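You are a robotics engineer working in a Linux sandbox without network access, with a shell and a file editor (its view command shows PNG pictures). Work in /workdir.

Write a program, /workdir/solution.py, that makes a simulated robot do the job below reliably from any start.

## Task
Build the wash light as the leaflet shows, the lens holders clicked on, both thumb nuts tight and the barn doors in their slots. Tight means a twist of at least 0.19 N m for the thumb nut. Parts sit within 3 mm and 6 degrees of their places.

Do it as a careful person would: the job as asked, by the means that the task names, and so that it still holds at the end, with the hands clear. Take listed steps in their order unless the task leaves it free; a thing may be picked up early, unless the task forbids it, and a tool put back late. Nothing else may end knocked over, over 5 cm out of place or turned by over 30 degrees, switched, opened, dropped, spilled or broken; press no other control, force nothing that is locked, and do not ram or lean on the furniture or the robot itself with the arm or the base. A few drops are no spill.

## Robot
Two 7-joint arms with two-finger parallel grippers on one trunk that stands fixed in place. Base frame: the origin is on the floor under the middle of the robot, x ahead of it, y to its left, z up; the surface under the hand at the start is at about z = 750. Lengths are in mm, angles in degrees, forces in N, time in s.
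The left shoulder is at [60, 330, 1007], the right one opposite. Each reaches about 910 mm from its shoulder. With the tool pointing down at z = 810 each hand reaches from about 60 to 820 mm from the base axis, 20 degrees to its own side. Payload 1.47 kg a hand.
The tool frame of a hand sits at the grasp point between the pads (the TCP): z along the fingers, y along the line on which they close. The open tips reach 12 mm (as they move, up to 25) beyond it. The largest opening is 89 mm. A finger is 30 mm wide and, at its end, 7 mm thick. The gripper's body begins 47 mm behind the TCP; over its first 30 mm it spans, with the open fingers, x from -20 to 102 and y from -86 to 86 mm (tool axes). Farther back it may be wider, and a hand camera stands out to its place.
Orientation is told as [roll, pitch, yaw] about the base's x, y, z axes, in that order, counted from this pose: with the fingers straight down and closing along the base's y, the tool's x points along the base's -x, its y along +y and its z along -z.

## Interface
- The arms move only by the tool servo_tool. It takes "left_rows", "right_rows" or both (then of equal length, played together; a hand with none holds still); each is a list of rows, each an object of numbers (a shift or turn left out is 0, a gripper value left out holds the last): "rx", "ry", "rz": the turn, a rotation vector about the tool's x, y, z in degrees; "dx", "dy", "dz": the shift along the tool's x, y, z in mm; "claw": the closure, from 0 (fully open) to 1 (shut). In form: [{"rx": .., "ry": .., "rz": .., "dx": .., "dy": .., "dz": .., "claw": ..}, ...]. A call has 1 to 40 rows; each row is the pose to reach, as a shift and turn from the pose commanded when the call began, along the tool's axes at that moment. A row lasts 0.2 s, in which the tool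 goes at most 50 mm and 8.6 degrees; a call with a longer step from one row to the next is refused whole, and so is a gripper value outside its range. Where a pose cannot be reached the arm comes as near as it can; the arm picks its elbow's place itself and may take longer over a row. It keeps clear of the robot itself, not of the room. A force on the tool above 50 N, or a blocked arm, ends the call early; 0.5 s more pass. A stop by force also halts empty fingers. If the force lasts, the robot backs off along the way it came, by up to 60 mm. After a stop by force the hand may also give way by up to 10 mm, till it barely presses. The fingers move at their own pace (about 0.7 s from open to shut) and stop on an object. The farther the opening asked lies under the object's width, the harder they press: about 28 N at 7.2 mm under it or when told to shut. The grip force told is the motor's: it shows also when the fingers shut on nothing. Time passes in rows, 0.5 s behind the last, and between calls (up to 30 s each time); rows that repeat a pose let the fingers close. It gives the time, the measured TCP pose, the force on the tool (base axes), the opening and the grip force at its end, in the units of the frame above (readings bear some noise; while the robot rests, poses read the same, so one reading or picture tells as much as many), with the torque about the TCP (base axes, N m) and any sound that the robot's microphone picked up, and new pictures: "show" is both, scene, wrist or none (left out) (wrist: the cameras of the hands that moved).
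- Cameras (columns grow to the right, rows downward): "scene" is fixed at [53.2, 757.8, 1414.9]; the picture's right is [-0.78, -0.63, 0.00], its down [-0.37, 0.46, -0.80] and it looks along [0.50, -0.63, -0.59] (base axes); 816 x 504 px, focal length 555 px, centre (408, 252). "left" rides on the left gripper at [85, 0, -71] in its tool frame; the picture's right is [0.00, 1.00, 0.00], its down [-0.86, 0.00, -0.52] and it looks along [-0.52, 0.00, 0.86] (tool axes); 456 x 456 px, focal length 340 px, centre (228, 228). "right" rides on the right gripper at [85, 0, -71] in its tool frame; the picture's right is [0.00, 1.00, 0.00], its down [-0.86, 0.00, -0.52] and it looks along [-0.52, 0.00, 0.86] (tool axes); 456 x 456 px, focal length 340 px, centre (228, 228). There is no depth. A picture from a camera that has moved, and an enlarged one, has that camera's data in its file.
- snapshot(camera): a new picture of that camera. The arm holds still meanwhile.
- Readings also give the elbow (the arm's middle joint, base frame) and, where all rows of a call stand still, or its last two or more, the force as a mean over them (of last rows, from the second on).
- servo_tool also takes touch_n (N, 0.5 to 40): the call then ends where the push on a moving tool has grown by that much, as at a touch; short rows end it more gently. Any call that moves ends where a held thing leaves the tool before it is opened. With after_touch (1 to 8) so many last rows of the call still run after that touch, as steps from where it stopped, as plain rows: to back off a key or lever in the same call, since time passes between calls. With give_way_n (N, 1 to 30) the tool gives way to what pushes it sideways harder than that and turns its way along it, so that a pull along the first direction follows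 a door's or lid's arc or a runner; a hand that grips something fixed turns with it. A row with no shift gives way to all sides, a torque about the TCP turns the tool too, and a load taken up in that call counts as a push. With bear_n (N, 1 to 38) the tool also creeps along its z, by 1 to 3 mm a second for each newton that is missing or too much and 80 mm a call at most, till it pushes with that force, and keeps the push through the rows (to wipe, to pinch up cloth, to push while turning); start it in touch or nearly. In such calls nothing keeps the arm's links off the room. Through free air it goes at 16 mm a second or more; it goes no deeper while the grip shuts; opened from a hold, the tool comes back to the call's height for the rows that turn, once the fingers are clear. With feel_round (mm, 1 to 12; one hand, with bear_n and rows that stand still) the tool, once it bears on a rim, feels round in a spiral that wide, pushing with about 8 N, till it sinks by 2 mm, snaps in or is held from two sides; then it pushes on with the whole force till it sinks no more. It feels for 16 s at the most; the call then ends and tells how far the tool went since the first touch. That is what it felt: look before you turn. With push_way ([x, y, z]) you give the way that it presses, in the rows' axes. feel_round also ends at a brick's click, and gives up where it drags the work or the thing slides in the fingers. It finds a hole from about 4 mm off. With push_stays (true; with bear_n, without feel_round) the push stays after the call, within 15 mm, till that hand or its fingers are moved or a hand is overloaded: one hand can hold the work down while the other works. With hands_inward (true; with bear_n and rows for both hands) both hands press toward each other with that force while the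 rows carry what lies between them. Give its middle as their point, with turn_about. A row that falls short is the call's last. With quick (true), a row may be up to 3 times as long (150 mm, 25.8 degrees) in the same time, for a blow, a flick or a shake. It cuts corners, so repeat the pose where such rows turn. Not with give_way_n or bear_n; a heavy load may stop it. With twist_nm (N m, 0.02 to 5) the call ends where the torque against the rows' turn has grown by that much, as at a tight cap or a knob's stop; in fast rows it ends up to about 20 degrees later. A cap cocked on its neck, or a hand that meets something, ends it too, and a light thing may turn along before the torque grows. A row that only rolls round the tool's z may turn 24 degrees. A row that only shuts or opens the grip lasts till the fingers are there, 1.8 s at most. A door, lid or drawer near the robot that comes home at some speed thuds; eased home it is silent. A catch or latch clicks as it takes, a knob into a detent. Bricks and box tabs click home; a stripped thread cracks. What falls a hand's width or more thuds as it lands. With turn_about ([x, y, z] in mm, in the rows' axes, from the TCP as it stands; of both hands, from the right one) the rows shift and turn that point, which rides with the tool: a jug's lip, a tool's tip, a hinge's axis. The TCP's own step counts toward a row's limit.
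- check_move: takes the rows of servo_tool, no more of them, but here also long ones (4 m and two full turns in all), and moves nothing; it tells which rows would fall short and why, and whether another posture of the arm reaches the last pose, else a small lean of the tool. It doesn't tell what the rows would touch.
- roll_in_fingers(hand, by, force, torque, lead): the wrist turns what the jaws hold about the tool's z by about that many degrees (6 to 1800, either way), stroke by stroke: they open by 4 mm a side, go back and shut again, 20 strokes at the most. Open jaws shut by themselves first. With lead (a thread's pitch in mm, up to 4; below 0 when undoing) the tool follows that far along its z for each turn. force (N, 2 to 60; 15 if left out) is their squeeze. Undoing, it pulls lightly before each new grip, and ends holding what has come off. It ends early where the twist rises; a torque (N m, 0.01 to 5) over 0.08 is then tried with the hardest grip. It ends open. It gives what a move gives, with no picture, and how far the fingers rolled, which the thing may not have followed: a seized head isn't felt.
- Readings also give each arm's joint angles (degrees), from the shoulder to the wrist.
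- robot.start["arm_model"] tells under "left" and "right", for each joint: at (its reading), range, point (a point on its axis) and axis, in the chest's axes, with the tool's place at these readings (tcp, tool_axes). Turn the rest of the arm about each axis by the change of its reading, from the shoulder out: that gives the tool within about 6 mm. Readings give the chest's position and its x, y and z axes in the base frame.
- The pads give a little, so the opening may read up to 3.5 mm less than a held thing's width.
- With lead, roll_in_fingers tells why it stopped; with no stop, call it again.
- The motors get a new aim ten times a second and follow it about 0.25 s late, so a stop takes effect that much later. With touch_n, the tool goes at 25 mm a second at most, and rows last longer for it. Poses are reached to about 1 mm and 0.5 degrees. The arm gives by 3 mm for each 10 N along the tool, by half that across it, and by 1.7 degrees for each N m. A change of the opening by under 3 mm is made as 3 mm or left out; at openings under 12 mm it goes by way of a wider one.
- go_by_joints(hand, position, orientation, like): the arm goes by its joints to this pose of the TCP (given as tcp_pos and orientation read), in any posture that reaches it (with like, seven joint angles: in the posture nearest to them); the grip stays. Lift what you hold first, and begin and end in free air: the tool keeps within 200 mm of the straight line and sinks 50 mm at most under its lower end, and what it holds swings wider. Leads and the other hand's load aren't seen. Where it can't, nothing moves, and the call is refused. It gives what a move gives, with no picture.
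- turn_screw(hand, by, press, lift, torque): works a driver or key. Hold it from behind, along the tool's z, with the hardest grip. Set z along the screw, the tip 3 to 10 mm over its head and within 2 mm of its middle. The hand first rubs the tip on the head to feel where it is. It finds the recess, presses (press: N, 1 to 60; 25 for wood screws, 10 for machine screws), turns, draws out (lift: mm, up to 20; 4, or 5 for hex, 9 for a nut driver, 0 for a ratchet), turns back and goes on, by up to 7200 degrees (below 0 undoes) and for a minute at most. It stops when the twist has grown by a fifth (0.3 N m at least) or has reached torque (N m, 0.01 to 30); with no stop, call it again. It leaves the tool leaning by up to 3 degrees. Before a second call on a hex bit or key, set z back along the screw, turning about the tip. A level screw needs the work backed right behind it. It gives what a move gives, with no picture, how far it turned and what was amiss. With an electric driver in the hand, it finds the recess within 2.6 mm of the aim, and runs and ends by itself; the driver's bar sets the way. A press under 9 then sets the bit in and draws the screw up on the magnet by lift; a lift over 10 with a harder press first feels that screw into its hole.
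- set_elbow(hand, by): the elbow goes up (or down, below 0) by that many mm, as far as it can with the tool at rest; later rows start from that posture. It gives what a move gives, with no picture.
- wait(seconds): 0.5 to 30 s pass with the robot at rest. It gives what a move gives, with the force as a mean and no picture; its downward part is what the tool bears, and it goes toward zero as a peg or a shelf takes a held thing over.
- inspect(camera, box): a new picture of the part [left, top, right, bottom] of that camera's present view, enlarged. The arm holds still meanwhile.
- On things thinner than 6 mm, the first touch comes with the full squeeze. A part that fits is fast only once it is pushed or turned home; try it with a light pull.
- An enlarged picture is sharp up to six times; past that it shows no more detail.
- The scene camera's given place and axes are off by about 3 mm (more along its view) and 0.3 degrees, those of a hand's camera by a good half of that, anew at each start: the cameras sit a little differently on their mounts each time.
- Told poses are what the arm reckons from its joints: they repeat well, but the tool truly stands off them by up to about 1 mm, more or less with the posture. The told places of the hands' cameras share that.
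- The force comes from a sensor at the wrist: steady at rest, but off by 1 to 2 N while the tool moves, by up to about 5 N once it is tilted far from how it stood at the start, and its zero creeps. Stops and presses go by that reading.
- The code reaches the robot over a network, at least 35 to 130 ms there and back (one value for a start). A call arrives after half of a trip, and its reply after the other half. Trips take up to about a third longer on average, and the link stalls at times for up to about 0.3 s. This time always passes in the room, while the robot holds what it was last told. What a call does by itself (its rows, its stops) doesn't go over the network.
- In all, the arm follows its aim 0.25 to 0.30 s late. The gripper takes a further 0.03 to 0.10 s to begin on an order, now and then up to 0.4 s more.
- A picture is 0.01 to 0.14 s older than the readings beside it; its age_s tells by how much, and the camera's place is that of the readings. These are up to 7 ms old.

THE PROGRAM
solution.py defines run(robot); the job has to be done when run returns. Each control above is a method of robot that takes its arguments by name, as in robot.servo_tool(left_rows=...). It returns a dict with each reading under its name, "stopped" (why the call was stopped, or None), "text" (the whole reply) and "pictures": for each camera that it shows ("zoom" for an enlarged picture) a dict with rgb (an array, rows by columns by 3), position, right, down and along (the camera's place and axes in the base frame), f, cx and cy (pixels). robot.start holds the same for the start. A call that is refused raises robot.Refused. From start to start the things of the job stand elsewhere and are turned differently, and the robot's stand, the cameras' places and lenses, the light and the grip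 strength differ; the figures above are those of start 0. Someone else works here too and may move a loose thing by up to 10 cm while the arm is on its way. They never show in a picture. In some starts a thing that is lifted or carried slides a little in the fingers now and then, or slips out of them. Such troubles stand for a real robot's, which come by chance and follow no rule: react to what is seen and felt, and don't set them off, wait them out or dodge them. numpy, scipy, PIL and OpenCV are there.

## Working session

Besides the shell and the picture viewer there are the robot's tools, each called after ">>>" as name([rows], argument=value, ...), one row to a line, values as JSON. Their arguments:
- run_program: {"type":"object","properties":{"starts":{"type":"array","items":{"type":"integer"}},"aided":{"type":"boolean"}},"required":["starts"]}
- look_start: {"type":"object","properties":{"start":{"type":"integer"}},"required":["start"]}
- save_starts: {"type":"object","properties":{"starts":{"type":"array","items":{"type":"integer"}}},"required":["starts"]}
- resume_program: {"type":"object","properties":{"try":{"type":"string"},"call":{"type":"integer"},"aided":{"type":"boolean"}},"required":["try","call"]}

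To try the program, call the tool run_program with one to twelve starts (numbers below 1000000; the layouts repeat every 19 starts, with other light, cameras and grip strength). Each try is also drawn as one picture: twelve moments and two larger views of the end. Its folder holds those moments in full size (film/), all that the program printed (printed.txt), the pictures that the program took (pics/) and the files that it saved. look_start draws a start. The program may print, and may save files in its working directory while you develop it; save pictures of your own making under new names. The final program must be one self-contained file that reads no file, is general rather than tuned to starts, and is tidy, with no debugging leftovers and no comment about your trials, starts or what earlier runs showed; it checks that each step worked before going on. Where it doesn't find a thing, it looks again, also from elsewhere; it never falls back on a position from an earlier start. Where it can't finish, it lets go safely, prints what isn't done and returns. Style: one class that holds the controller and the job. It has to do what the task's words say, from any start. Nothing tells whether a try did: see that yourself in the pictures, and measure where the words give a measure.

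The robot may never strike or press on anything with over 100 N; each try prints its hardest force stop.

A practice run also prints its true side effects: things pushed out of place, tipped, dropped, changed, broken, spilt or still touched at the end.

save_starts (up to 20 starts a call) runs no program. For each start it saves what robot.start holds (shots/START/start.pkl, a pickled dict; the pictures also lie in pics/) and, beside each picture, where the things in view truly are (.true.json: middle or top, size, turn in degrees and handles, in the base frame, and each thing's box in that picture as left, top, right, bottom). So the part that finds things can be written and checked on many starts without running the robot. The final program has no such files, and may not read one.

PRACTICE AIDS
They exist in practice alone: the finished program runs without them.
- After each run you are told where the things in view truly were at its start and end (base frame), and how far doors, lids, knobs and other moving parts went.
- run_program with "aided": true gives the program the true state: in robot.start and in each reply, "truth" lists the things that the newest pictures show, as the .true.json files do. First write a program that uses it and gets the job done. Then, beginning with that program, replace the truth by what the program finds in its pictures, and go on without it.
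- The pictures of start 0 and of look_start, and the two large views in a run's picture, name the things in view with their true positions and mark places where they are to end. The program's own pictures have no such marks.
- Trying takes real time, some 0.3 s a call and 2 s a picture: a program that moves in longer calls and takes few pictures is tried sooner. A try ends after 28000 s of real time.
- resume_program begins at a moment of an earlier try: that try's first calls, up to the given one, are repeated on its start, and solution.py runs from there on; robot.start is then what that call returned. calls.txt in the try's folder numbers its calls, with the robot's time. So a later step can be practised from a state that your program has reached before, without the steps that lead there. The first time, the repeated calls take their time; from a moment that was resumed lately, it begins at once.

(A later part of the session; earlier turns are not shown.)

```bash
cd /workdir && cat src/g_job.py
```

```text
    # ------------------------------------------------------------ measuring from close by

    def measure_rack(self, view):
        doors = [(thing.kind.model, thing.frame) for thing in self.on(RACK)]
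        found = measure(RACK, self.rack, [view], 2.0, doors)
        print("  rack", found.x.round(1), round(found.support, 2), found.count)  #DEV
        if found.support < 0.6 or found.count < 30:
            self.strayed = thing_of(RACK, self.rack)
            raise Setback("the rack is not where it was")
        self.shift(RACK, shifted(found.frame, (0, 0, self.floor - found.frame[2, 3])))

    def measure_work(self, view, spread=2.0):
        """Fit the housing with what is built on it."""
        model, screens = list(HOUSING.model), [(thing.kind.model, thing.frame) for thing in self.on(HOUSING)]
        for kind, seat in self.built:
            if kind is COVER:
                model, screens = raised(COVER.model, seat), []
            elif kind is HOLDER:
                model += raised(HOLDER.model, seat)
            else:
                screens.append((kind.model, self.housing @ seat))
        if self.holds(view.hand):
            screens.append((self.held.kind.model, view.tcp @ self.held.frame))
        level = shifted(self.housing, (0, 0, self.floor - self.housing[2, 3]))
        found = fit(model, [view], lambda x, _: nudged(level, x), (spread, spread, 0.7, spread / 2), screens,
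                    reach=2.5 * spread + 2)
        print("  work", found.x.round(2), round(found.support, 2), found.count, found.error.round(2))  #DEV
        if found.support < 0.62 or found.count < 40:
            self.strayed = thing_of(HOUSING, self.housing)
            raise Setback("the housing is not where it was")
        self.shift(HOUSING, found.frame)

    def measure_loose(self, view, thing):
        """Measure a part that waits to be picked up."""
        if thing.base is RACK:
            return self.measure_rack(view)
        others = [(other.kind.solid[:1], other.frame) for other in self.things() if thing.fallen and other is not thing]
        found = measure(thing.kind, thing.frame, [view], 3.0, others)
        print("  spot", found.x.round(1), round(found.support, 2), found.count)  #DEV
        if found.support < 0.42 or found.count < 15:
            self.lose(thing)
            raise Setback("it is not where it was")
        thing.frame = found.frame

    def measure_held(self, view):
        """Find how the part sits between the fingers."""
        held = self.held
        if is_door(held.kind):
            return
        pivot = pose((0, 0, tip_depth(held.width) - 5))

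        def place(x, _):
            return view.tcp @ pivot @ pose(x[:3], x[5], x[3], x[4]) @ inverse(pivot) @ held.frame

        spread = (1.5, 0.5, 1.5, 1.5, 0.5, 1.5) if held.kind is COVER else (0.1, 0.5, 2.0, 0.3, 0.01, 0.01)
        found = fit(held.kind.model, [view], place, spread, reach=7.0, gap=1.0)
        print("  held", found.x.round(2), round(found.support, 2), found.count)  #DEV
        if found.support > 0.6:
            held.frame = inverse(view.tcp) @ found.frame

    def measure_placed(self, view, kind, seat):
        """How far a part stands off its seat (x, y, z), or None if it is not to be seen near it."""
        frame = self.housing @ seat
        screens = [(other.model, self.housing @ place) for other, place in self.built
                   if other is not HOLDER and not np.allclose(place, seat)]
        screens += [([disc(2.6, 0, STUD_TOP, at) for at in STUDS], self.housing)]
        spread = (0.8, 0.8, 2.5) + ((0.5, 1.5) if is_door(kind) else (0.3, 0.01))
        found = fit(SPACER_TOP if kind is SPACER else kind.model, [view],
                    lambda x, _: nudged(frame, x[:4]) @ pose(roll=x[4]), spread, screens, reach=9.0)
        print("  placed", found.x.round(2), round(found.support, 2), found.count, found.error.round(2))  #DEV
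        return found.x[:3] if found.support > 0.5 and found.count > 15 else None

    # ------------------------------------------------------------ picking up and putting down

    def fetch(self, choice):
        hand, thing = choice.hand, choice.thing
        goal = thing.frame @ choice.grip
        back = -goal[:3, 2] if thing.fallen else np.array([0.0, 0.0, 1.0])
        self.travel(hand, within_reach(hand, shifted(goal, self.LOOK * back), 5), choice.opening)
        self.measure_loose(self.look(hand), thing)
        goal = thing.frame @ choice.grip
        stopped = self.move(hand, [shifted(goal, 35 * back), goal], 5.0, touch_n=6)
        if stopped and not self.at(hand, goal, 4.0):
            self.shunned.append((hand, goal))
            self.move(hand, [shifted(goal, self.LOOK * back)], 9.0)
            self.measure_loose(self.look(hand), thing)
            raise Setback("the fingers met something on their way down")
        if not thing.fallen:
            self.measure_loose(self.look(hand), thing)
        if not self.at(hand, thing.frame @ choice.grip, 4.0):
            raise Setback("the fingers are not round it")
        if not self.grasp(hand, choice.width):
            self.set_fingers(hand, choice.opening)
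            self.shunned.append((hand, goal))
            self.lose(thing)
            raise Setback("the fingers did not get it")
        self.forget(thing)
        self.hold(hand, thing.kind, inverse(choice.grip) if thing.fallen else inverse(self.tcp(hand)) @ thing.frame)
        self.rise(hand, 25, 6.0)

    def grasp(self, hand, width):
        """Shut the fingers; tells whether they hold something of this width."""
        self.set_fingers(hand, 0)
        self.log(hand, "grip")  #DEV
        return abs(self.opening(hand) - width) < min(3.0, 0.6 * width)

    def hold(self, hand, kind, frame):
        """Note that a part is between the fingers, at this frame of the tool's."""
        self.held = SimpleNamespace(hand=hand, kind=kind, frame=shifted(frame, (0, -frame[1, 3], 0)),
                                    width=self.opening(hand), shown=0)

    def carrying(self, place, height):
        """The tool's pose with which the held part is at this height over a place."""
        return shifted(place @ inverse(self.held.frame), (0, 0, height))

    def height_over(self, hand, place):
        return (self.tcp(hand) @ self.held.frame)[2, 3] - place[2, 3]

    def lower(self, hand, place, entry, stop):
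        """Lower the held part from above its entry till it touches or is this high over its place."""
        self.move(hand, [self.carrying(place, entry + 4)], 4.0)
        if apart(self.tcp(hand)[:3, 3], self.carrying(place, 0)[:3, 3]) > 0.6:
            self.move(hand, [self.carrying(place, entry + 3)])
        self.move(hand, [self.carrying(place, stop)], 1.5, touch_n=4)
        self.log(hand, "down %.1f off %s" % (self.height_over(hand, place), (inverse(place) @ self.tcp(hand) @ self.held.frame)[:2, 3].round(1)))  #DEV

    def feel_in(self, hand, place):
        """Bring the held part into its hole or onto its stud; tells whether it went in."""
        kind = self.held.kind
        self.lower(hand, place, kind.entry, kind.stop - (0 if kind is SPACER else 2))
        for force, rows, options in ((5, 4, dict(give_way_n=1)), (8, 10, dict(feel_round=3)), (8, 10, dict(feel_round=6))):
            if self.height_over(hand, place) < kind.entered:
                break
            self.bear(hand, force, rows, **options)
        print("  end %.1f" % self.height_over(hand, place))  #DEV
        return self.height_over(hand, place) < kind.entered

    def put_down(self):
        """Stand the held part on the bench."""
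        held, hand = self.held, self.held.hand
        place = self.free_place(hand)
        self.travel(hand, self.carrying(place, 25))
        self.lower(hand, place, 12, -15)
        place = shifted(place, np.r_[(self.tcp(hand) @ held.frame - place)[:2, 3], 0])
        self.release(hand)
        self.loose.append(thing_of(held.kind, place, fallen=is_door(held.kind)))

    # ------------------------------------------------------------ setting a fallen part right

    def meet(self, hand, goal):
        """Bring a hand from its own side to a slanting pose in front of the robot."""
        self.parked.discard(hand)
        self.swing(hand, tool(goal[:3, 3] + (0, 90 * SIDES[hand], 0), heading(goal)))
        if self.move(hand, [goal], 20.0) or not self.at(hand, goal, 6.0):
            raise Setback("the hands do not get together")

    def stand_back(self, hand):
        """Undo a meeting: bring a hand back to its own side, pointing down."""
        here = self.tcp(hand)
        self.move(hand, [tool(here[:3, 3] + (0, 90 * SIDES[hand], 0), heading(here))], 20.0)

    def pass_over(self):
        """Pass a part that is held by its foot to the other hand, which takes it by its top."""
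        giver, taker, kind = self.held.hand, other_than(self.held.hand), self.held.kind
        lean = np.degrees(np.arctan2(self.held.frame[0, 2] + 1e-3, -self.held.frame[2, 2]))
        self.meet(giver, tool(self.MEETING, 90 * SIDES[giver] * np.sign(lean), lean / 2))
        part = self.tcp(giver) @ self.held.frame
        if is_door(kind):
            grip, facing = grip_on(kind, self.door_lean(taker, kind)[0]), (1, 0, 0)
        else:
            grip, facing = tool((0, 0, kind.foot + 3.5 + tip_depth(kind.width)), 0), (0, 0, np.sign(abs(lean) - 135))
        grip = max((pose(yaw=turn) @ grip for turn in kind.turns), key=lambda grip: (part @ grip)[:3, 0] @ facing)
        self.set_fingers(taker, max(kind.opening, 40))
        self.meet(taker, part @ grip @ pose((0, 0, -60)))
        if self.move(taker, [part @ grip], 4.0, touch_n=6) or not self.grasp(taker, kind.width):
            self.set_fingers(taker, max(kind.opening, 40))
            self.move(taker, [part @ grip @ pose((0, 0, -60))], 10.0)
            raise Setback("the other hand did not get it")
        self.hold(taker, kind, inverse(grip))
        self.set_fingers(giver, kind.foot_width + 20)
        self.move(giver, [self.tcp(giver) @ pose((0, 0, -45))], 8.0)
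        self.stand_back(giver)
        if not is_door(kind):
            self.stand_back(taker)

    def show_door(self):
        """Hold the door up to the other hand's camera, to see how it sits between the fingers."""
        held, hand, watcher = self.held, self.held.hand, other_than(self.held.hand)
        door = pose(self.MEETING, roll=-45 * SIDES[hand]) @ pose((0, 0, 8))
        goal = max((door @ pose(yaw=turn) @ inverse(held.frame) for turn in HALF_TURN), key=lambda goal: goal[0, 0])
        held.shown += 1
        if not self.at(hand, goal, 40.0):
            self.meet(hand, goal)
        self.set_fingers(watcher, 89)
        self.meet(watcher, tool(np.add(self.MEETING, (0, 80 * SIDES[watcher], 70)), -90 * SIDES[watcher], -20))
        view, pivot = self.look(watcher), pose((0, 0, 10))
        found = fit(held.kind.model, [view],
                    lambda x, _: self.tcp(hand) @ pivot @ pose(x[:3], x[4], x[3]) @ inverse(pivot) @ held.frame,
                    (4, 0.5, 6, 5, 0.5), [(fingers(held.width), self.tcp(hand))], reach=25.0)
        print("  shown", found.x.round(2), round(found.support, 2), found.count)  #DEV
        self.stand_back(watcher)
        self.stand_back(hand)
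        if found.support < 0.5:
            raise Setback("the door is not to be made out between the fingers")
        held.frame = pivot @ pose(found.x[:3] * (1, 0, 1), pitch=found.x[3]) @ inverse(pivot) @ held.frame

    def take_up(self, thing):
        """Get a fallen part into a hand, the right way up."""
        choice = self.choose_hold(thing)
        if choice is None:
            return self.push_clear(thing)
        print("take up", thing.kind.name, choice.hand, choice.by_foot, round(choice.score, 1), round(choice.opening), "slant", round(slant(thing.frame @ choice.grip @ DOWN)))  #DEV
        self.fetch(choice)

    def push_clear(self, thing):
        raise Setback("no hold")

    # ------------------------------------------------------------ building a part in

    def install(self, hand, seat):
        """Carry the held part to its seat and set it in."""
        kind = self.held.kind
        for _ in range(1 if is_door(kind) else 2):
            self.travel(hand, self.carrying(self.housing @ seat, kind.entry + 14))
            view = self.look(hand)
            self.measure_held(view)
            if kind is not COVER:
                self.measure_work(view)
            if self.click_on(hand, self.housing @ seat) if kind is HOLDER else self.feel_in(hand, self.housing @ seat):
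                return
            self.ease(hand)
            self.rise(hand, 20, 5.0)
        raise Setback("it does not go in")

    def click_on(self, hand, place):
        """Push the held lens holder onto its LED; tells whether it clicked or at least sits on it."""
        self.sounds = []
        self.lower(hand, place, HOLDER.entry, -1.5)
        for rows, options in ((7, dict(give_way_n=2)), (10, dict(feel_round=3))):
            if not self.clicked():
                self.bear(hand, 19, rows, **options)
        return self.clicked() or self.height_over(hand, place) < HOLDER.entered

    def clicked(self):
        return self.sounds[-1:] in (["snap"], ["click"])

    def press_home(self, hand, seat):
        """Press with the fingertips on a lens holder that sits on its LED and has not clicked."""
        yaw = heading(self.tcp(hand))
        for force in (24, 32):
            top = tool(apply(self.housing @ seat, (0, 0, 20 + tip_depth(22))), yaw)
            self.travel(hand, shifted(top, (0, 0, 18)), 22)
            self.move(hand, [shifted(top, (0, 0, -2))], 2.0, touch_n=4)
            self.bear(hand, force, 10, give_way_n=2)
            self.ease(hand)
            self.rise(hand, 45, 9.0)
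            if self.clicked():
                return

    def draw_near(self, hand):
        """With the cover's knob still in the fingers, slide the work into the arms' reach if it is not."""
        spots = np.vstack([np.c_[STUDS, [160] * 2], np.c_[np.array(SOCKETS)[:, :2], [195] * 4]])
        outline = np.vstack(hull_points(HOUSING.solid + COVER.solid))
        others = grown(with_things(self.ground, self.loose + [thing_of(RACK, self.rack)]), 8) > self.floor + 5

        def lacks(frame):
            return [max(0, 14 - max(spare_reach(name, tool(spot, 0)) for name in SIDES)) for spot in apply(frame, spots)]

        def cost(way):
            blocked = any(others[cells(apply(shifted(self.housing, way * share), outline))].any() for share in (0.5, 1))
            return 5 * sum(lacks(shifted(self.housing, way))) + np.linalg.norm(way) + 1000 * (blocked and way.any())

        if not any(lacks(self.housing)[:2]) and all(self.choose(kind, self.housing @ seat) for kind, seat in self.steps[-1]):
            return
        way = min((np.r_[step, 0] for radius in (0, 14, 22, 30, 38) for step in ring(radius, 24)), key=cost)
        print("  draw", way.round(), cost(way), cost(way * 0))  #DEV
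        if way.any():
            self.move(hand, [shifted(self.tcp(hand), way)], 2.5, touch_n=20)
            self.bear(hand, 1.5, 5, give_way_n=1)
            self.shift(HOUSING, shifted(self.housing, np.r_[(self.tcp(hand) @ self.held.frame - self.housing)[:2, 3], 0]))

    def check(self, hand, kind, seat):
        """See that the part just let go is in its seat."""
        self.strayed = thing_of(kind, self.housing @ seat)
        if is_door(kind):
            yaw = min((heading(self.tcp(hand)) + turn for turn in (-60, 60)),
                      key=lambda yaw: abs(wrap(yaw - bearing(hand, self.tcp(hand)) - 180)))
            self.travel(hand, within_reach(hand, tool(apply(self.housing @ seat, (0, 0, 135)), yaw), 20), 89)
        view = self.look(hand)
        if kind is COVER:
            found = measure(COVER, self.housing @ seat, [view], 3.0)
            print("  cover", found.x.round(2), round(found.support, 2), found.count)  #DEV
            if found.support > 0.6:
                self.shift(HOUSING, found.frame @ inverse(seat))
        off = self.measure_placed(view, kind, seat)
        if kind is HOLDER and off is not None and not self.clicked():
            self.press_home(hand, seat)
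        if kind is HOLDER and self.clicked():
            self.strayed = None
            return
        if off is None:
            raise Setback("it is not in its place")
        self.strayed = None
        if kind is HOLDER or np.hypot(*off[:2]) > 2.5 or off[2] > (NUT.entry if kind is NUT else 3.0):
            self.loose.append(thing_of(kind, shifted(self.housing @ seat, off), HOUSING, True))
            raise Setback("it does not sit right")

    def tighten(self, seat):
        """Turn a thumb nut down till it is tight."""
        def grip(turn, tips):
            return self.housing @ seat @ tool((0, 0, tips + tip_depth(NUT.width)), turn)

        charts, points = self.charts(), underside(NUT.opening)
        points = points[points[:, 2] < 0]
        rated = {(hand, turn): self.rate(hand, grip(turn, 14), points, charts, 25) - 0.5 * (hand in self.parked)
                 + 1.2 * grip(turn, 0)[:2, 0] @ (self.housing - self.housing @ seat)[:2, 3] / 60
                 for hand in SIDES for turn in ANY_TURN}
        hand, turn = max(rated, key=rated.get)
        if rated[hand, turn] < -100:
            raise Setback("no hand reaches it upright")
        self.travel(hand, within_reach(hand, grip(turn, 45), 5), NUT.opening)
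        view = self.look(hand)
        self.measure_work(view)
        self.measure_placed(view, NUT, seat)  #DEV
        self.move(hand, [grip(turn, 28), grip(turn, 14)], 3.0, touch_n=6)
        for _ in range(5):
            reply = self.call("roll_in_fingers", hand=hand, by=1080, lead=0.5, torque=self.TORQUE)
            self.log(hand, "roll", reply)  #DEV
            if reply["stopped"]:
                break
            self.move(hand, [grip(heading(self.tcp(hand)) - heading(self.housing), 14)], 3.0, touch_n=6)
        self.rise(hand, 32, 8.0)
        self.travel(hand, within_reach(hand, grip(turn, 45), 5), NUT.opening)
        view = self.look(hand)
        self.measure_work(view, 4.0)
        off = self.measure_placed(view, NUT, seat)
        if "twist" not in str(reply["stopped"]) or off is None or off[2] > 2.2:
            raise Setback("it is not tight")

    # ------------------------------------------------------------ the job

    def build_in(self, seat):
        """Set the held part into a seat of the leaflet's present step, let go and see that it is right."""
        hand, kind = self.held.hand, self.held.kind
        self.install(hand, seat)
        if kind is COVER:
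            self.draw_near(hand)
        self.release(hand)
        step = next(step for step in self.steps if step)
        index = min(range(len(step)), key=lambda i: apart(step[i][1][:3, 3], seat[:3, 3]))
        self.check(hand, *step[index])
        self.slack += [step[index][1]] if kind is NUT else []
        self.built.append(step.pop(index))

    def next_part(self):
        """Build in one part of the leaflet's present step: the one that is hardest to reach."""
        step = next(step for step in self.steps if step)
        for kind, _ in step:
            if self.unseen(kind):
                return self.search(kind)
        for thing in self.loose:
            if thing.fallen and any(thing.kind is kind for kind, _ in step):
                return self.take_up(thing)
        choices = [self.choose(kind, self.housing @ seat) for kind, seat in step]
        index = min(range(len(step)), key=lambda i: choices[i].score if choices[i] else -100)
        (kind, seat), choice = step[index], choices[index]
        if choice is None:
            return self.hand_on(kind)
        print(len(self.built), kind.name, choice.hand, choice.thing.frame[:2, 3].round(), round(slant(choice.grip @ DOWN)))  #DEV
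        seat = seat @ pose(yaw=choice.turn)
        if kind is COVER:
            self.travel(choice.hand, shifted(self.housing @ seat @ choice.grip, (0, 0, 30)))
            self.measure_work(self.look(choice.hand))
        self.fetch(choice)
        self.build_in(seat)

    def hand_on(self, kind):
        """Take up a part that no hand can both take and set in, to give it a better place on the bench."""
        choice = self.choose(kind, None)
        if choice is not None:
            return self.fetch(choice)
        for thing in self.loose:
            thing.fallen |= thing.kind is kind
        raise Setback(f"no hand can take the {kind.name} from above")

    def go_on_with_held(self):
        """A door is measured between the fingers and set in; any other part is stood up to be taken anew."""
        held = self.held
        if slant(held.frame @ DOWN) > 60:
            return self.pass_over()
        if is_door(held.kind) and held.shown < 3:
            self.show_door()
            score, seat = self.door_seat(held.hand, held.kind, inverse(held.frame))
            if score > -100:
                return self.build_in(seat)
        self.put_down()

    def advance(self):
        """Do the next thing that is due."""
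        lost = self.strayed
        if self.top is None:
            self.take_stock()
        elif lost and (lost.kind is HOUSING or lost.kind is RACK):
            if self.held and self.held.kind is COVER:
                self.put_down()
            self.search_base(lost.kind, lost.frame[:3, 3])
            self.strayed = None
        elif lost:
            self.strayed = None
            self.search(lost.kind, apply(lost.frame, middle_of(lost.kind)))
        elif self.held:
            self.go_on_with_held()
        elif self.slack:
            self.tighten(self.slack[0])
            self.slack.pop(0)
        else:
            self.next_part()

    def build(self):
        tries, progress = 0, None
        while (any(self.steps) or self.slack) and tries < self.PATIENCE:
            if progress != (len(self.built), len(self.slack)):
                tries, progress = 0, (len(self.built), len(self.slack))
                self.mark()  #DEV
            tries += 1
            try:
                self.advance()
            except Setback as setback:
                print(f"Trying again: {setback}.")
                self.back_off()
        self.finish()

    def back_off(self):
        """After a setback, get the working hand out of the work."""
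        for hand in SIDES:
            with contextlib.suppress(Setback):
                if self.tcp(hand)[2, 3] < self.floor + 200:
                    self.ease(hand)
                    self.rise(hand, 45, 9.0)
                elif slant(self.tcp(hand) @ DOWN) > 35:
                    self.stand_back(hand)

    def finish(self):
        """Let go of what is held, draw both hands back and say what is left undone."""
        for _ in range(2):
            with contextlib.suppress(Setback):
                if self.held:
                    self.put_down()
            with contextlib.suppress(Setback):
                for hand in SIDES:
                    self.park(hand)
        undone = [f"{kind.name} not built in" for step in self.steps for kind, _ in step]
        undone += ["thumb nut not tight"] * len(self.slack)
        print("Not done: " + ", ".join(undone) if undone else "The wash light is built.")


def run(robot):
    WashLight(robot).build()
```

```bash
cd /workdir && cat build.py dev_tail.py off.py t16.py t13.py e3.py e3a.py lg.py; ls runs
```

```text
"""python3 build.py final | dev [state file] [experiment file]"""
import sys,glob,base64,re
src=''.join(open(f).read() for f in sorted(glob.glob('/workdir/src/*.py')))
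if sys.argv[1]=='final':
    src=''.join(l for l in src.splitlines(True) if '#DEV' not in l)
else:
    src+=open('/workdir/dev_tail.py').read()
    st=[a for a in sys.argv[2:] if a.endswith('.pkl')]
    src+='STATE=%r\n'%(base64.b64encode(open(st[0],'rb').read()).decode() if st else None)
    for a in sys.argv[2:]:
        if a.endswith('.py'):src+=open(a).read()
open('/workdir/solution.py','w').write(src);compile(src,'s','exec');print(len(src.splitlines()),'lines')


import pickle, base64, time, traceback
np.set_printoptions(precision=2, suppress=True, linewidth=200)
KINDS = {k.name: k for k in (HOUSING, COVER, RACK, HOLDER, LENS, SPACER, NUT, SHORT_DOOR, LONG_DOOR)}
_call = WashLight.call
def call(self, control, **a):
    self.n = getattr(self, "n", 0) + 1
    r = _call(self, control, **a)
    if (r.get("stopped") or r.get("heard")) and control != "roll_in_fingers" and "bear_n" not in a and ("touch_n" not in a or r.get("heard") or "force on the tool changed" not in r["stopped"]):
        print("   [%d] %s stopped=%s heard=%s" % (self.n, control, r.get("stopped"), r.get("heard")))
    LOG.append((self.n, control, a, slim(r)))
    if r.get("truth") and r.get("pictures") and self.held is not None:
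        h = self.held; f = self.tcp(h.hand) @ h.frame
        c = apply(f, (0, 0, max(p.high for p in h.kind.solid) / 2))
        t = min(r["truth"], key=lambda t: np.linalg.norm(c - t["centre"]))
        off = self.tcp(h.hand)[:3, :3].T @ (t["centre"] - c)
        if np.linalg.norm(off) > 2 or t["tilt"] > 2:
            print("  TRUE held", t["name"], off.round(1), "tilt", t["tilt"])
    return r
LOG = []
def slim(r):
    r = dict(r)
    r["truth"] = [{k: t[k] for k in ("name", "centre", "yaw", "tilt")} for t in r.get("truth") or []] if r.get("pictures") else []
    r["pictures"] = {c: {k: v for k, v in p.items() if k != "rgb"} for c, p in (r.get("pictures") or {}).items()}
    return r
WashLight.call = call
def log(self, hand, tag, reply=None):
    o = self.readings
    extra = ""
    if reply:
        extra = " ".join(l for l in reply["text"].split("\n") if not (l.split(":")[0].split("_", 1)[-1] in ("tcp_pos", "orientation", "wrist_force", "ft_torque", "grip_width", "grip_force", "joint angles", "elbow", "mean force") or l.startswith(("clock", "chest", "left joints allow", "right joints allow", "stops so far"))))
    print("  [%d]" % self.n, tag, o[hand + "_tcp_pos"], "F", o[hand + "_wrist_force"], "w", o[hand + "_grip_width"], "j", np.round(o[hand + "_joint angles"]).astype(int), extra.replace("the commanded pose is now the measured one", "").replace("tool went since the first touch", "")[:200])
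WashLight.log = log
def mark(self):
    if self.top is None:
        return
    state = dict(mounts=self.mounts, housing=self.housing, rack=self.rack, parked=self.parked, floor=self.floor,
                 loose=[(t.kind.name, t.frame, t.base and t.base.name) for t in self.loose], slack=self.slack, built=[(k.name, f) for k, f in self.built], steps=[[(k.name, f) for k, f in st] for st in self.steps], n=getattr(self, "n", 0),
                 top=self.top, ground=self.ground.astype(np.int16))
    import zlib
    open("state_%02d%s.pkl" % (len(self.built), "s" * len(self.slack)), "wb").write(zlib.compress(pickle.dumps(state)))
    print("mark", len(self.built), "call", state["n"], "t", self.readings["clock"])
WashLight.mark = mark
def restore(w, blob):
    import zlib
    s = pickle.loads(zlib.decompress(base64.b64decode(blob)))
    w.mounts, w.housing, w.rack, w.parked, w.floor, w.top, w.n = s["mounts"], s["housing"], s["rack"], s["parked"], s["floor"], s["top"], s["n"]
    w.ground = s["ground"].astype(np.float32)
    w.loose = [thing_of(KINDS[n], f, KINDS.get(b)) for n, f, b in s["loose"]]
    w.slack = s["slack"]
    w.built = [(KINDS[n], f) for n, f in s["built"]]
    w.steps = [[(KINDS[n], f) for n, f in st] for st in s["steps"]]
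def run(robot):
    if STATE and not robot.start.get("pictures", {}).get("left") or STATE and not robot.start["pictures"].get("right"):
        robot.start["pictures"] = {h: dict(right=[1, 0, 0], down=[0, 1, 0], along=[0, 0, 1], position=[0, 0, 0]) for h in SIDES}
    w = WashLight(robot)
    LOG.append((0, "start", STATE, slim(robot.start)))
    if STATE:
        restore(w, STATE)
    try:
        EXPERIMENT(w)
    except Exception:
        print(traceback.format_exc()[-1200:])
    pickle.dump(LOG, open("log.pkl", "wb"))
def EXPERIMENT(w):
    w.build()
import json,glob,pickle,os,time
from PIL import Image
src=''.join(open(f).read() for f in sorted(glob.glob('/workdir/src/*.py')))
exec(src)
np.set_printoptions(precision=2,suppress=True,linewidth=200)
CAM=np.eye(4);CAM[:3]=np.array([[0,1,0],[-.8565,0,-.516],[-.516,0,.8565],[85,0,-71]]).T
def lf(f,w=89,corr=np.eye(4)):
    p=json.load(open(f[:-4]+'.json'));cam=np.eye(4);cam[:3]=np.stack([p['right'],p['down'],p['along'],p['position']],1)
    rgb=np.array(Image.open(f).convert('RGB'))
    v=SimpleNamespace(camera=cam@corr,f=p['f'],centre=np.array([p['cx'],p['cy']]),rgb=rgb,smooth=cv2.GaussianBlur(rgb.astype(np.float32),(0,0),.6),colours=None)
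    v.tcp=cam@inverse(CAM);v.bench=bench_colour(v.smooth);v.open=finger_mask(v,v.tcp,w)
    if v.bench is None:v.bench=np.array([80,120,100.])
    return v
def lv(run,n,w=89,corr=np.eye(4)):
    return lf(sorted(glob.glob(f'/workdir/runs/{run}*/pics/{n:03d}_*.png'))[0],w,corr)
def resid(model,frame,view,blockers=(),gap=1.5):
    f=edge_profiles(model,frame,view,list(blockers),1.5,gap)
    if not f:return np.zeros((0,3)),np.zeros(0)
    o,w=edge_peaks(f)
    w=w*np.exp(-.5*(o/(.7*f.scale[:,None]))**2);i=w.argmax(1);k=np.arange(len(i));r=o[k,i]/f.scale;r[w[k,i]<.3]=np.nan
    return f.points,r
def draw(model,frame,view,k=2,blockers=(),im=None):
    if im is None:im=cv2.resize(view.rgb,None,fx=k,fy=k,interpolation=cv2.INTER_CUBIC)
    P,r=resid(model,frame,view,blockers)
    for p,e in zip(project(view,apply(frame,P))[0],r):cv2.circle(im,tuple(int(v) for v in p*k),1,(0,255,0) if abs(e)<.25 else (255,255,0) if abs(e)<.6 else (255,0,0),-1)
    return im
def truth(d):
    T=[]
    for t in pickle.load(open(d+'/truth.pkl','rb')):
        if not any(t['name']==u['name'] and apart(t['centre'],u['centre'])<3 for u in T):T.append(t)
    return T
def save(ims,name,cols):
    h=max(i.shape[0] for i in ims);w=max(i.shape[1] for i in ims);W=np.zeros((h*((len(ims)+cols-1)//cols),w*cols,3),np.uint8)
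    for k,i in enumerate(ims):W[k//cols*h:k//cols*h+i.shape[0],k%cols*w:k%cols*w+i.shape[1]]=i
    Image.fromarray(W).save('/workdir/pics/'+name+'.png')
class Replay:
    """feeds a logged run back to the program"""
    Refused=ValueError
    def __init__(s,d):
        s.d=glob.glob('/workdir/runs/'+d+'*')[0];s.log=pickle.load(open(s.d+'/log.pkl','rb'));s.i=0
        s.files=[f for f in sorted(glob.glob(s.d+'/pics/*.png')) if '/000_' not in f];s.k=0;s.start=dict(s.log[0][3])
        n=sum(len(l[3]['pictures']) for l in s.log[1:]);s.files=s.files[len(s.files)-n:];s.pic={}
        for l in s.log[1:]:
            for c in l[3]['pictures']:s.pic[l[0]]=s.files[s.k];s.k+=1
    def reply(s,l):
        r=dict(l[3]);r['pictures']={c:dict(p,rgb=np.array(Image.open(s.pic[l[0]]).convert('RGB'))) for c,p in r['pictures'].items()};return r
    def at(s,n):return next(l for l in s.log if l[0]==n)
    def __getattr__(s,name):
        def f(**a):
            s.i+=1
            if s.i>=len(s.log) or s.log[s.i][1]!=name:raise SystemExit('replay ends at %d (%s)'%(s.i,name))
            return s.reply(s.log[s.i])
        return f
    def view(s,n,w):
        l=s.at(n);r=s.reply(l);[w.readings.update(m[3]) for m in s.log if m[0]<=n];h=next(iter(r['pictures']))
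        w.play=lambda *a,**k:r;v=w.look(h);del w.play;v.rgb=r['pictures'][h]['rgb'];return v
    def world(s,k):
        import zlib
        w=WashLight(SimpleNamespace(start=pickle.load(open('/workdir/shots/0/start.pkl','rb'))));w.log=lambda *a:0;t=pickle.loads(zlib.decompress(open(s.d+'/state_%s.pkl'%(k if isinstance(k,str) else '%02d'%k),'rb').read()));K={k.name:k for k in(HOUSING,COVER,RACK,HOLDER,LENS,SPACER,NUT,SHORT_DOOR,LONG_DOOR)}
        w.mounts,w.housing,w.rack,w.top,w.ground=t['mounts'],t['housing'],t['rack'],t['top'],t['ground'].astype(np.float32)
        w.loose=[thing_of(K[n],f,K.get(b[0]) if b else None) for n,f,*b in t['loose']];w.built=[(K[n],f) for n,f in t['built']];w.steps=[[(K[n],f) for n,f in st] for st in t['steps']];return w
def case(run,name):
    import zlib
    r=Replay(run);w=r.world(name);t=pickle.loads(zlib.decompress(open(r.d+'/state_%s.pkl'%name,'rb').read()))
    K={k.name:k for k in(HOUSING,COVER,RACK,HOLDER,LENS,SPACER,NUT,SHORT_DOOR,LONG_DOOR)}
    kind=K[t['kind']];views=[r.view(n,w) for n in t['ns']]
    T=[u for n in t['ns'] for u in r.at(n)[3]['truth'] if kind.name.split()[-1] in u['name'] and (kind is not LENS or 'holder' not in u['name']) and (not is_door(kind) or kind.name==u['name'])]
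    return SimpleNamespace(r=r,w=w,kind=kind,spot=t['spot'],views=views,T=sorted(T,key=lambda u:apart(u['centre'],t['spot'])),name=run[-2:]+name)
def cases(pat):
    return [(f.split('/')[-2],f[-6:-4]) for f in sorted(glob.glob('/workdir/runs/'+pat+'*/state_d*.pkl'))]
def crop(v,p,half,size=228):
    c=project(v,np.array(p,float))[0];M=np.array([[size/2/half,0,size/2-c[0]*size/2/half],[0,size/2/half,size/2-c[1]*size/2/half]])
    return cv2.warpAffine(v.rgb,M,(size,size),flags=cv2.INTER_CUBIC)
from off import *
import io,contextlib
from multiprocessing import Pool
def many(L):
  out=[];extra=[]
  for a in L:
    c=case(*a);w=c.w;w.parked=set();w.loose+=extra
    reg=w.top&(np.hypot(*(np.indices(SHAPE)*CELL+(CORNER-c.spot[:2])[:,None,None]))<170)
    with contextlib.redirect_stdout(io.StringIO()):
        f=locate(c.kind,c.views,w.things(),w.heights(),reg,0.5);w.note(c.kind,f)
    t=w.loose[-1];extra.append(t);w.loose=[u for u in w.loose if u is t or not any(u is e for e in extra)]
    if a[0][:3]=='018':w.loose=[u for u in w.loose if u is t or u.kind not in (HOLDER,LENS,SPACER)]
    pickle.dump((t.frame,t.fallen,t.base is HOUSING),open('/workdir/pics/%s.pkl'%c.name,'wb'))
    if not t.fallen:continue
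    t0=time.time();h=w.choose_hold(t)
    out.append('%s %s tilt %d z %d %.1fs '%(c.name,c.kind.name,slant(f),apply(f,middle_of(c.kind))[2],time.time()-t0)+('NONE' if h is None else '%s foot %d score %.1f open %d slant %d lean %d'%(h.hand,h.by_foot,h.score,h.opening-h.width,slant(t.frame@h.grip@DOWN),np.degrees(np.arctan2(h.grip[2,0],-h.grip[2,2])))))
  return out
L=cases('018')+cases('019')
for o in Pool(2).map(many,[list(g) for _,g in itertools.groupby(L,lambda a:a[0])],1):print('\n'.join(o))
from off import *
import sys
from multiprocessing import Pool
KK={k.name:k for k in(COVER,HOLDER,LENS,SPACER,NUT,SHORT_DOOR,LONG_DOOR)};FOUND={}
def many(L):return [one(a) for a in L]
def one(a):
    c=case(*a);t=time.time()
    import io,contextlib
    with contextlib.redirect_stdout(io.StringIO()) as o:
        reg=c.w.top&(np.hypot(*(np.indices(SHAPE)*CELL+(CORNER-c.spot[:2])[:,None,None]))<150)
        extra=[thing_of(KK[n],f) for m,(n,f) in FOUND.items() if m[:2]==c.name[:2] and m<c.name];c.w.loose+=extra
        f=locate(c.kind,c.views,c.w.things(),c.w.heights(),reg);s=0;FOUND[c.name]=(c.kind.name,f)
    m=apply(f,middle_of(c.kind));T=sorted(c.T,key=lambda u:np.linalg.norm(u['centre']-m))[:1]
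    txt='%s %s %.0fs %s %d mid %s tilt %.0f'%(c.name,c.kind.name[:10],time.time()-t,o.getvalue().strip()[7:],s,m.round(),slant(f))+(' | err %s tilt %d'%((T[0]['centre']-m).round(1),T[0]['tilt']) if T else '')
    half=45 if c.kind.solid[0].a<30 else 110
    ims=[]
    for v in (c.views[0],c.views[len(c.views)//2]):
        v.rgb=draw(c.kind.model,f,v,k=1,im=v.rgb.copy()) if False else v.rgb
        im=crop(v,m,half,190);cc=project(v,m)[0];P,r=resid(c.kind.model,f,v,gap=2.5)
        for p in project(v,apply(f,P))[0]:cv2.circle(im,tuple(int(x) for x in (p-cc)*95/half+95),1,(255,0,0),-1)
        ims.append(im)
    return txt,ims
if __name__=='__main__':
    L=[a for p in sys.argv[1].split(',') for a in cases(p) if len(sys.argv)<3 or a[0][-2:]+a[1] in sys.argv[2:]]
    R=sum(Pool(2).map(many,[list(g) for _,g in itertools.groupby(L,lambda a:a[0])],1),[])
    for t,_ in R:print(t)
    save([i for _,ims in R for i in ims],'h4',8)
import zlib
def dump(self, name, **more):
    state = dict(mounts=self.mounts, housing=self.housing, rack=self.rack, parked=self.parked, floor=self.floor,
                 loose=[(t.kind.name, t.frame, t.base and t.base.name) for t in self.loose], slack=self.slack, built=[(k.name, f) for k, f in self.built], steps=[[(k.name, f) for k, f in st] for st in self.steps], n=self.n,
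                 top=self.top, ground=self.ground.astype(np.int16), **more)
    open("state_%s.pkl" % name, "wb").write(zlib.compress(pickle.dumps(state)))
def drop(w, kind, seat, share, name):
    c = w.choose(kind, w.housing @ seat)
    w.fetch(c)
    hand = c.hand
    path = w.carrying_route(hand, w.carrying(w.housing @ seat @ pose(yaw=c.put - c.turn), kind.entry + 14))
    path = [within_reach(hand, f) for f in path]
    k = max(2, min(int(share * len(path)), len(path) - 1))
    w.move(hand, [path[0], *path[:k - 1]], 26.0)
    held, w.held = w.held, None
    here = w.tcp(hand)
    rows = [dict(zip(("dx", "dy", "dz", "rx", "ry", "rz"), map(float, np.r_[difference(here, between(here, path[k - 1], s))]))) for s in (0.25, 0.5, 0.75, 1)]
    rows[2]["claw"] = closure(held.width + 16)
    w.play(hand, rows)
    spot = (w.tcp(hand) @ held.frame)[:3, 3]
    w.rise(hand, 50)
    ns = []
    for lookout in w.lookouts_over(spot, 220, (-140, -70, 0, 70, 140), back=70):
        with contextlib.suppress(Setback):
            w.look_from(*lookout); ns.append(w.n)
    T = [t for l in LOG if l[0] in ns for t in l[3]["truth"] if kind.name.split()[-1] in t["name"] and (kind is not LENS or "holder" not in t["name"])]
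    T = sorted(T, key=lambda t: apart(t["centre"], spot))[:1]
    print("DROP", name, kind.name, "share %.2f" % share, spot.round(), "housing frame", apply(inverse(w.housing), spot).round(), T)
    dump(w, name, kind=kind.name, spot=spot, ns=ns)
def EXPERIMENT(w):
    seed = int(abs(w.readings["left_tcp_pos"][0] * 10 + w.readings["right_tcp_pos"][1] * 70))
    rng = np.random.default_rng(seed)
    w.take_stock()
    def safe(f, *a):
        try: f(*a)
        except Setback as s:
            print("setback", s); w.back_off()
            if w.held:
                with contextlib.suppress(Setback): w.put_down()
    if MODE == 1:
        for _ in range(3): safe(w.next_part)
        free = w.steps[0]; w.steps[0] = []
        w.steps[1] = [(k, s) for k, s in w.steps[1] if all(apart(s[:3, 3], f[:3, 3]) > 5 for _, f in free)]
        for _ in range(2): safe(w.next_part)
        w.steps[0] = free
        jobs = [(LENS, w.steps[1][0][1]), (SPACER, STEPS[2][0][1]), (HOLDER, free[0][1]), (SPACER, STEPS[2][1][1]), (LENS, w.steps[1][0][1])]
        for i, (kind, seat) in enumerate(jobs): safe(drop, w, kind, seat, rng.uniform(0.62, 1.0), "d%d" % i)
    else:
        w.steps[0] = w.steps[1] = w.steps[2] = []
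        safe(w.next_part)
        jobs = [STEPS[4][0], STEPS[4][1]] + [STEPS[5][i] for i in rng.permutation(4)]
        for i, (kind, seat) in enumerate(jobs): safe(drop, w, kind, seat, rng.uniform(0.65, 1.0) if kind is NUT else rng.uniform(0.15, 1.0), "d%d" % i)
import zlib
def dump(self, name, **more):
    state = dict(mounts=self.mounts, housing=self.housing, rack=self.rack, parked=self.parked, floor=self.floor,
                 loose=[(t.kind.name, t.frame, t.base and t.base.name) for t in self.loose], slack=self.slack, built=[(k.name, f) for k, f in self.built], steps=[[(k.name, f) for k, f in st] for st in self.steps], n=self.n,
                 top=self.top, ground=self.ground.astype(np.int16), **more)
    open("state_%s.pkl" % name, "wb").write(zlib.compress(pickle.dumps(state)))
def drop(w, kind, seat, share, name):
    c = w.choose(kind, w.housing @ seat)
    w.fetch(c)
    hand = c.hand
    path = w.carrying_route(hand, w.carrying(w.housing @ seat @ pose(yaw=c.put - c.turn), kind.entry + 14))
    path = [within_reach(hand, f) for f in path]
    k = max(2, min(int(share * len(path)), len(path) - 1))
    w.move(hand, [path[0], *path[:k - 1]], 26.0)
    held, w.held = w.held, None
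    here = w.tcp(hand)
    rows = [dict(zip(("dx", "dy", "dz", "rx", "ry", "rz"), map(float, np.r_[difference(here, between(here, path[k - 1], s))]))) for s in (0.25, 0.5, 0.75, 1)]
    rows[2]["claw"] = closure(held.width + 16)
    w.play(hand, rows)
    spot = (w.tcp(hand) @ held.frame)[:3, 3]
    w.rise(hand, 50)
    ns = []
    for lookout in w.lookouts_over(spot, 220, (-140, -70, 0, 70, 140), back=70):
        with contextlib.suppress(Setback):
            w.look_from(*lookout); ns.append(w.n)
    T = [t for l in LOG if l[0] in ns for t in l[3]["truth"] if kind.name.split()[-1] in t["name"] and (kind is not LENS or "holder" not in t["name"])]
    T = sorted(T, key=lambda t: apart(t["centre"], spot))[:1]
    print("DROP", name, kind.name, "share %.2f" % share, spot.round(), "housing frame", apply(inverse(w.housing), spot).round(), T)
    dump(w, name, kind=kind.name, spot=spot, ns=ns)
def EXPERIMENT(w):
    seed = int(abs(w.readings["left_tcp_pos"][0] * 10 + w.readings["right_tcp_pos"][1] * 70))
    rng = np.random.default_rng(seed)
    w.take_stock(); print("\n" * 0)
    def safe(f, *a):
        try: f(*a)
        except Setback as s:
            print("setback", s); w.back_off()
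            if w.held:
                with contextlib.suppress(Setback): w.put_down()
    if MODE == 1:
        for _ in range(3): safe(w.next_part)
        free = w.steps[0]; w.steps[0] = []
        w.steps[1] = [(k, s) for k, s in w.steps[1] if all(apart(s[:3, 3], f[:3, 3]) > 5 for _, f in free)]
        for _ in range(2): safe(w.next_part)
        w.steps[0] = free
        jobs = [(LENS, w.steps[1][0][1]), (SPACER, STEPS[2][0][1]), (HOLDER, free[0][1]), (SPACER, STEPS[2][1][1]), (LENS, w.steps[1][0][1])]
        for i, (kind, seat) in enumerate(jobs): safe(drop, w, kind, seat, rng.uniform(0.62, 1.0), "d%d" % i)
    else:
        w.steps[0] = w.steps[1] = w.steps[2] = []
        safe(w.next_part)
        jobs = [STEPS[4][0], STEPS[4][1]] + [STEPS[5][i] for i in rng.permutation(4)]
        for i, (kind, seat) in enumerate(jobs): safe(drop, w, kind, seat, rng.uniform(0.65, 1.0) if kind is NUT else rng.uniform(0.15, 1.0), "d%d" % i)
MODE=1
import builtins
_p = builtins.print
def print(*a, **k):
    if str(a[0]).startswith(("DROP", "setback", "Trace", "  TRUE")): _p(*a, **k)
import sys,pickle,glob,numpy as np
from scipy.spatial.transform import Rotation as R
d=glob.glob('runs/'+sys.argv[1]+'*')[0];L=pickle.load(open(d+'/log.pkl','rb'));a,b=map(int,sys.argv[2:4])
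for n,c,arg,r in L:
    if a<=n<=b and c!='start':
        h=arg.get('hand') or arg.get('camera') or [k for k in arg if k.endswith('rows')][0][:-5]
        rows=arg.get(h+'_rows',[]);o={k:v for k,v in arg.items() if not k.endswith('rows') and k not in('push_way','camera','hand')}
        if h+'_tcp_pos' not in r:print(n,c,h,r.get('clock'),r.get('heard') or '');continue
        print(n,c[:5],h[0],len(rows),[round(v,1) for v in rows[-1].values()] if rows else '',o or '',r[h+'_tcp_pos'],r[h+'_orientation'],'F',r[h+'_wrist_force'],'w',r[h+'_grip_width'],'t',r['clock'],(r['stopped'] or '')[:60],r.get('heard') or '')
002_start0
003_start0
004_start0
005_start0
006_start0
007_start0
008_start19
008_start24
008_start30
009_start20
009_start21
009_start22
009_start23
009_start25
009_start26
009_start27
009_start28
009_start29
009_start31
009_start32
009_start33
010_start19
010_start27
011_start19
011_start27
012_start19
013_start19
014_start19
014_start20
014_start22
014_start27
015_start20
015_start24
015_start30
015_start33
016_start34
016_start35
016_start36
016_start37
016_start39
016_start40
016_start49
016_start52
017_start36
018_start20
018_start23
018_start26
018_start29
019_start21
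019_start25
019_start28
019_start31
```

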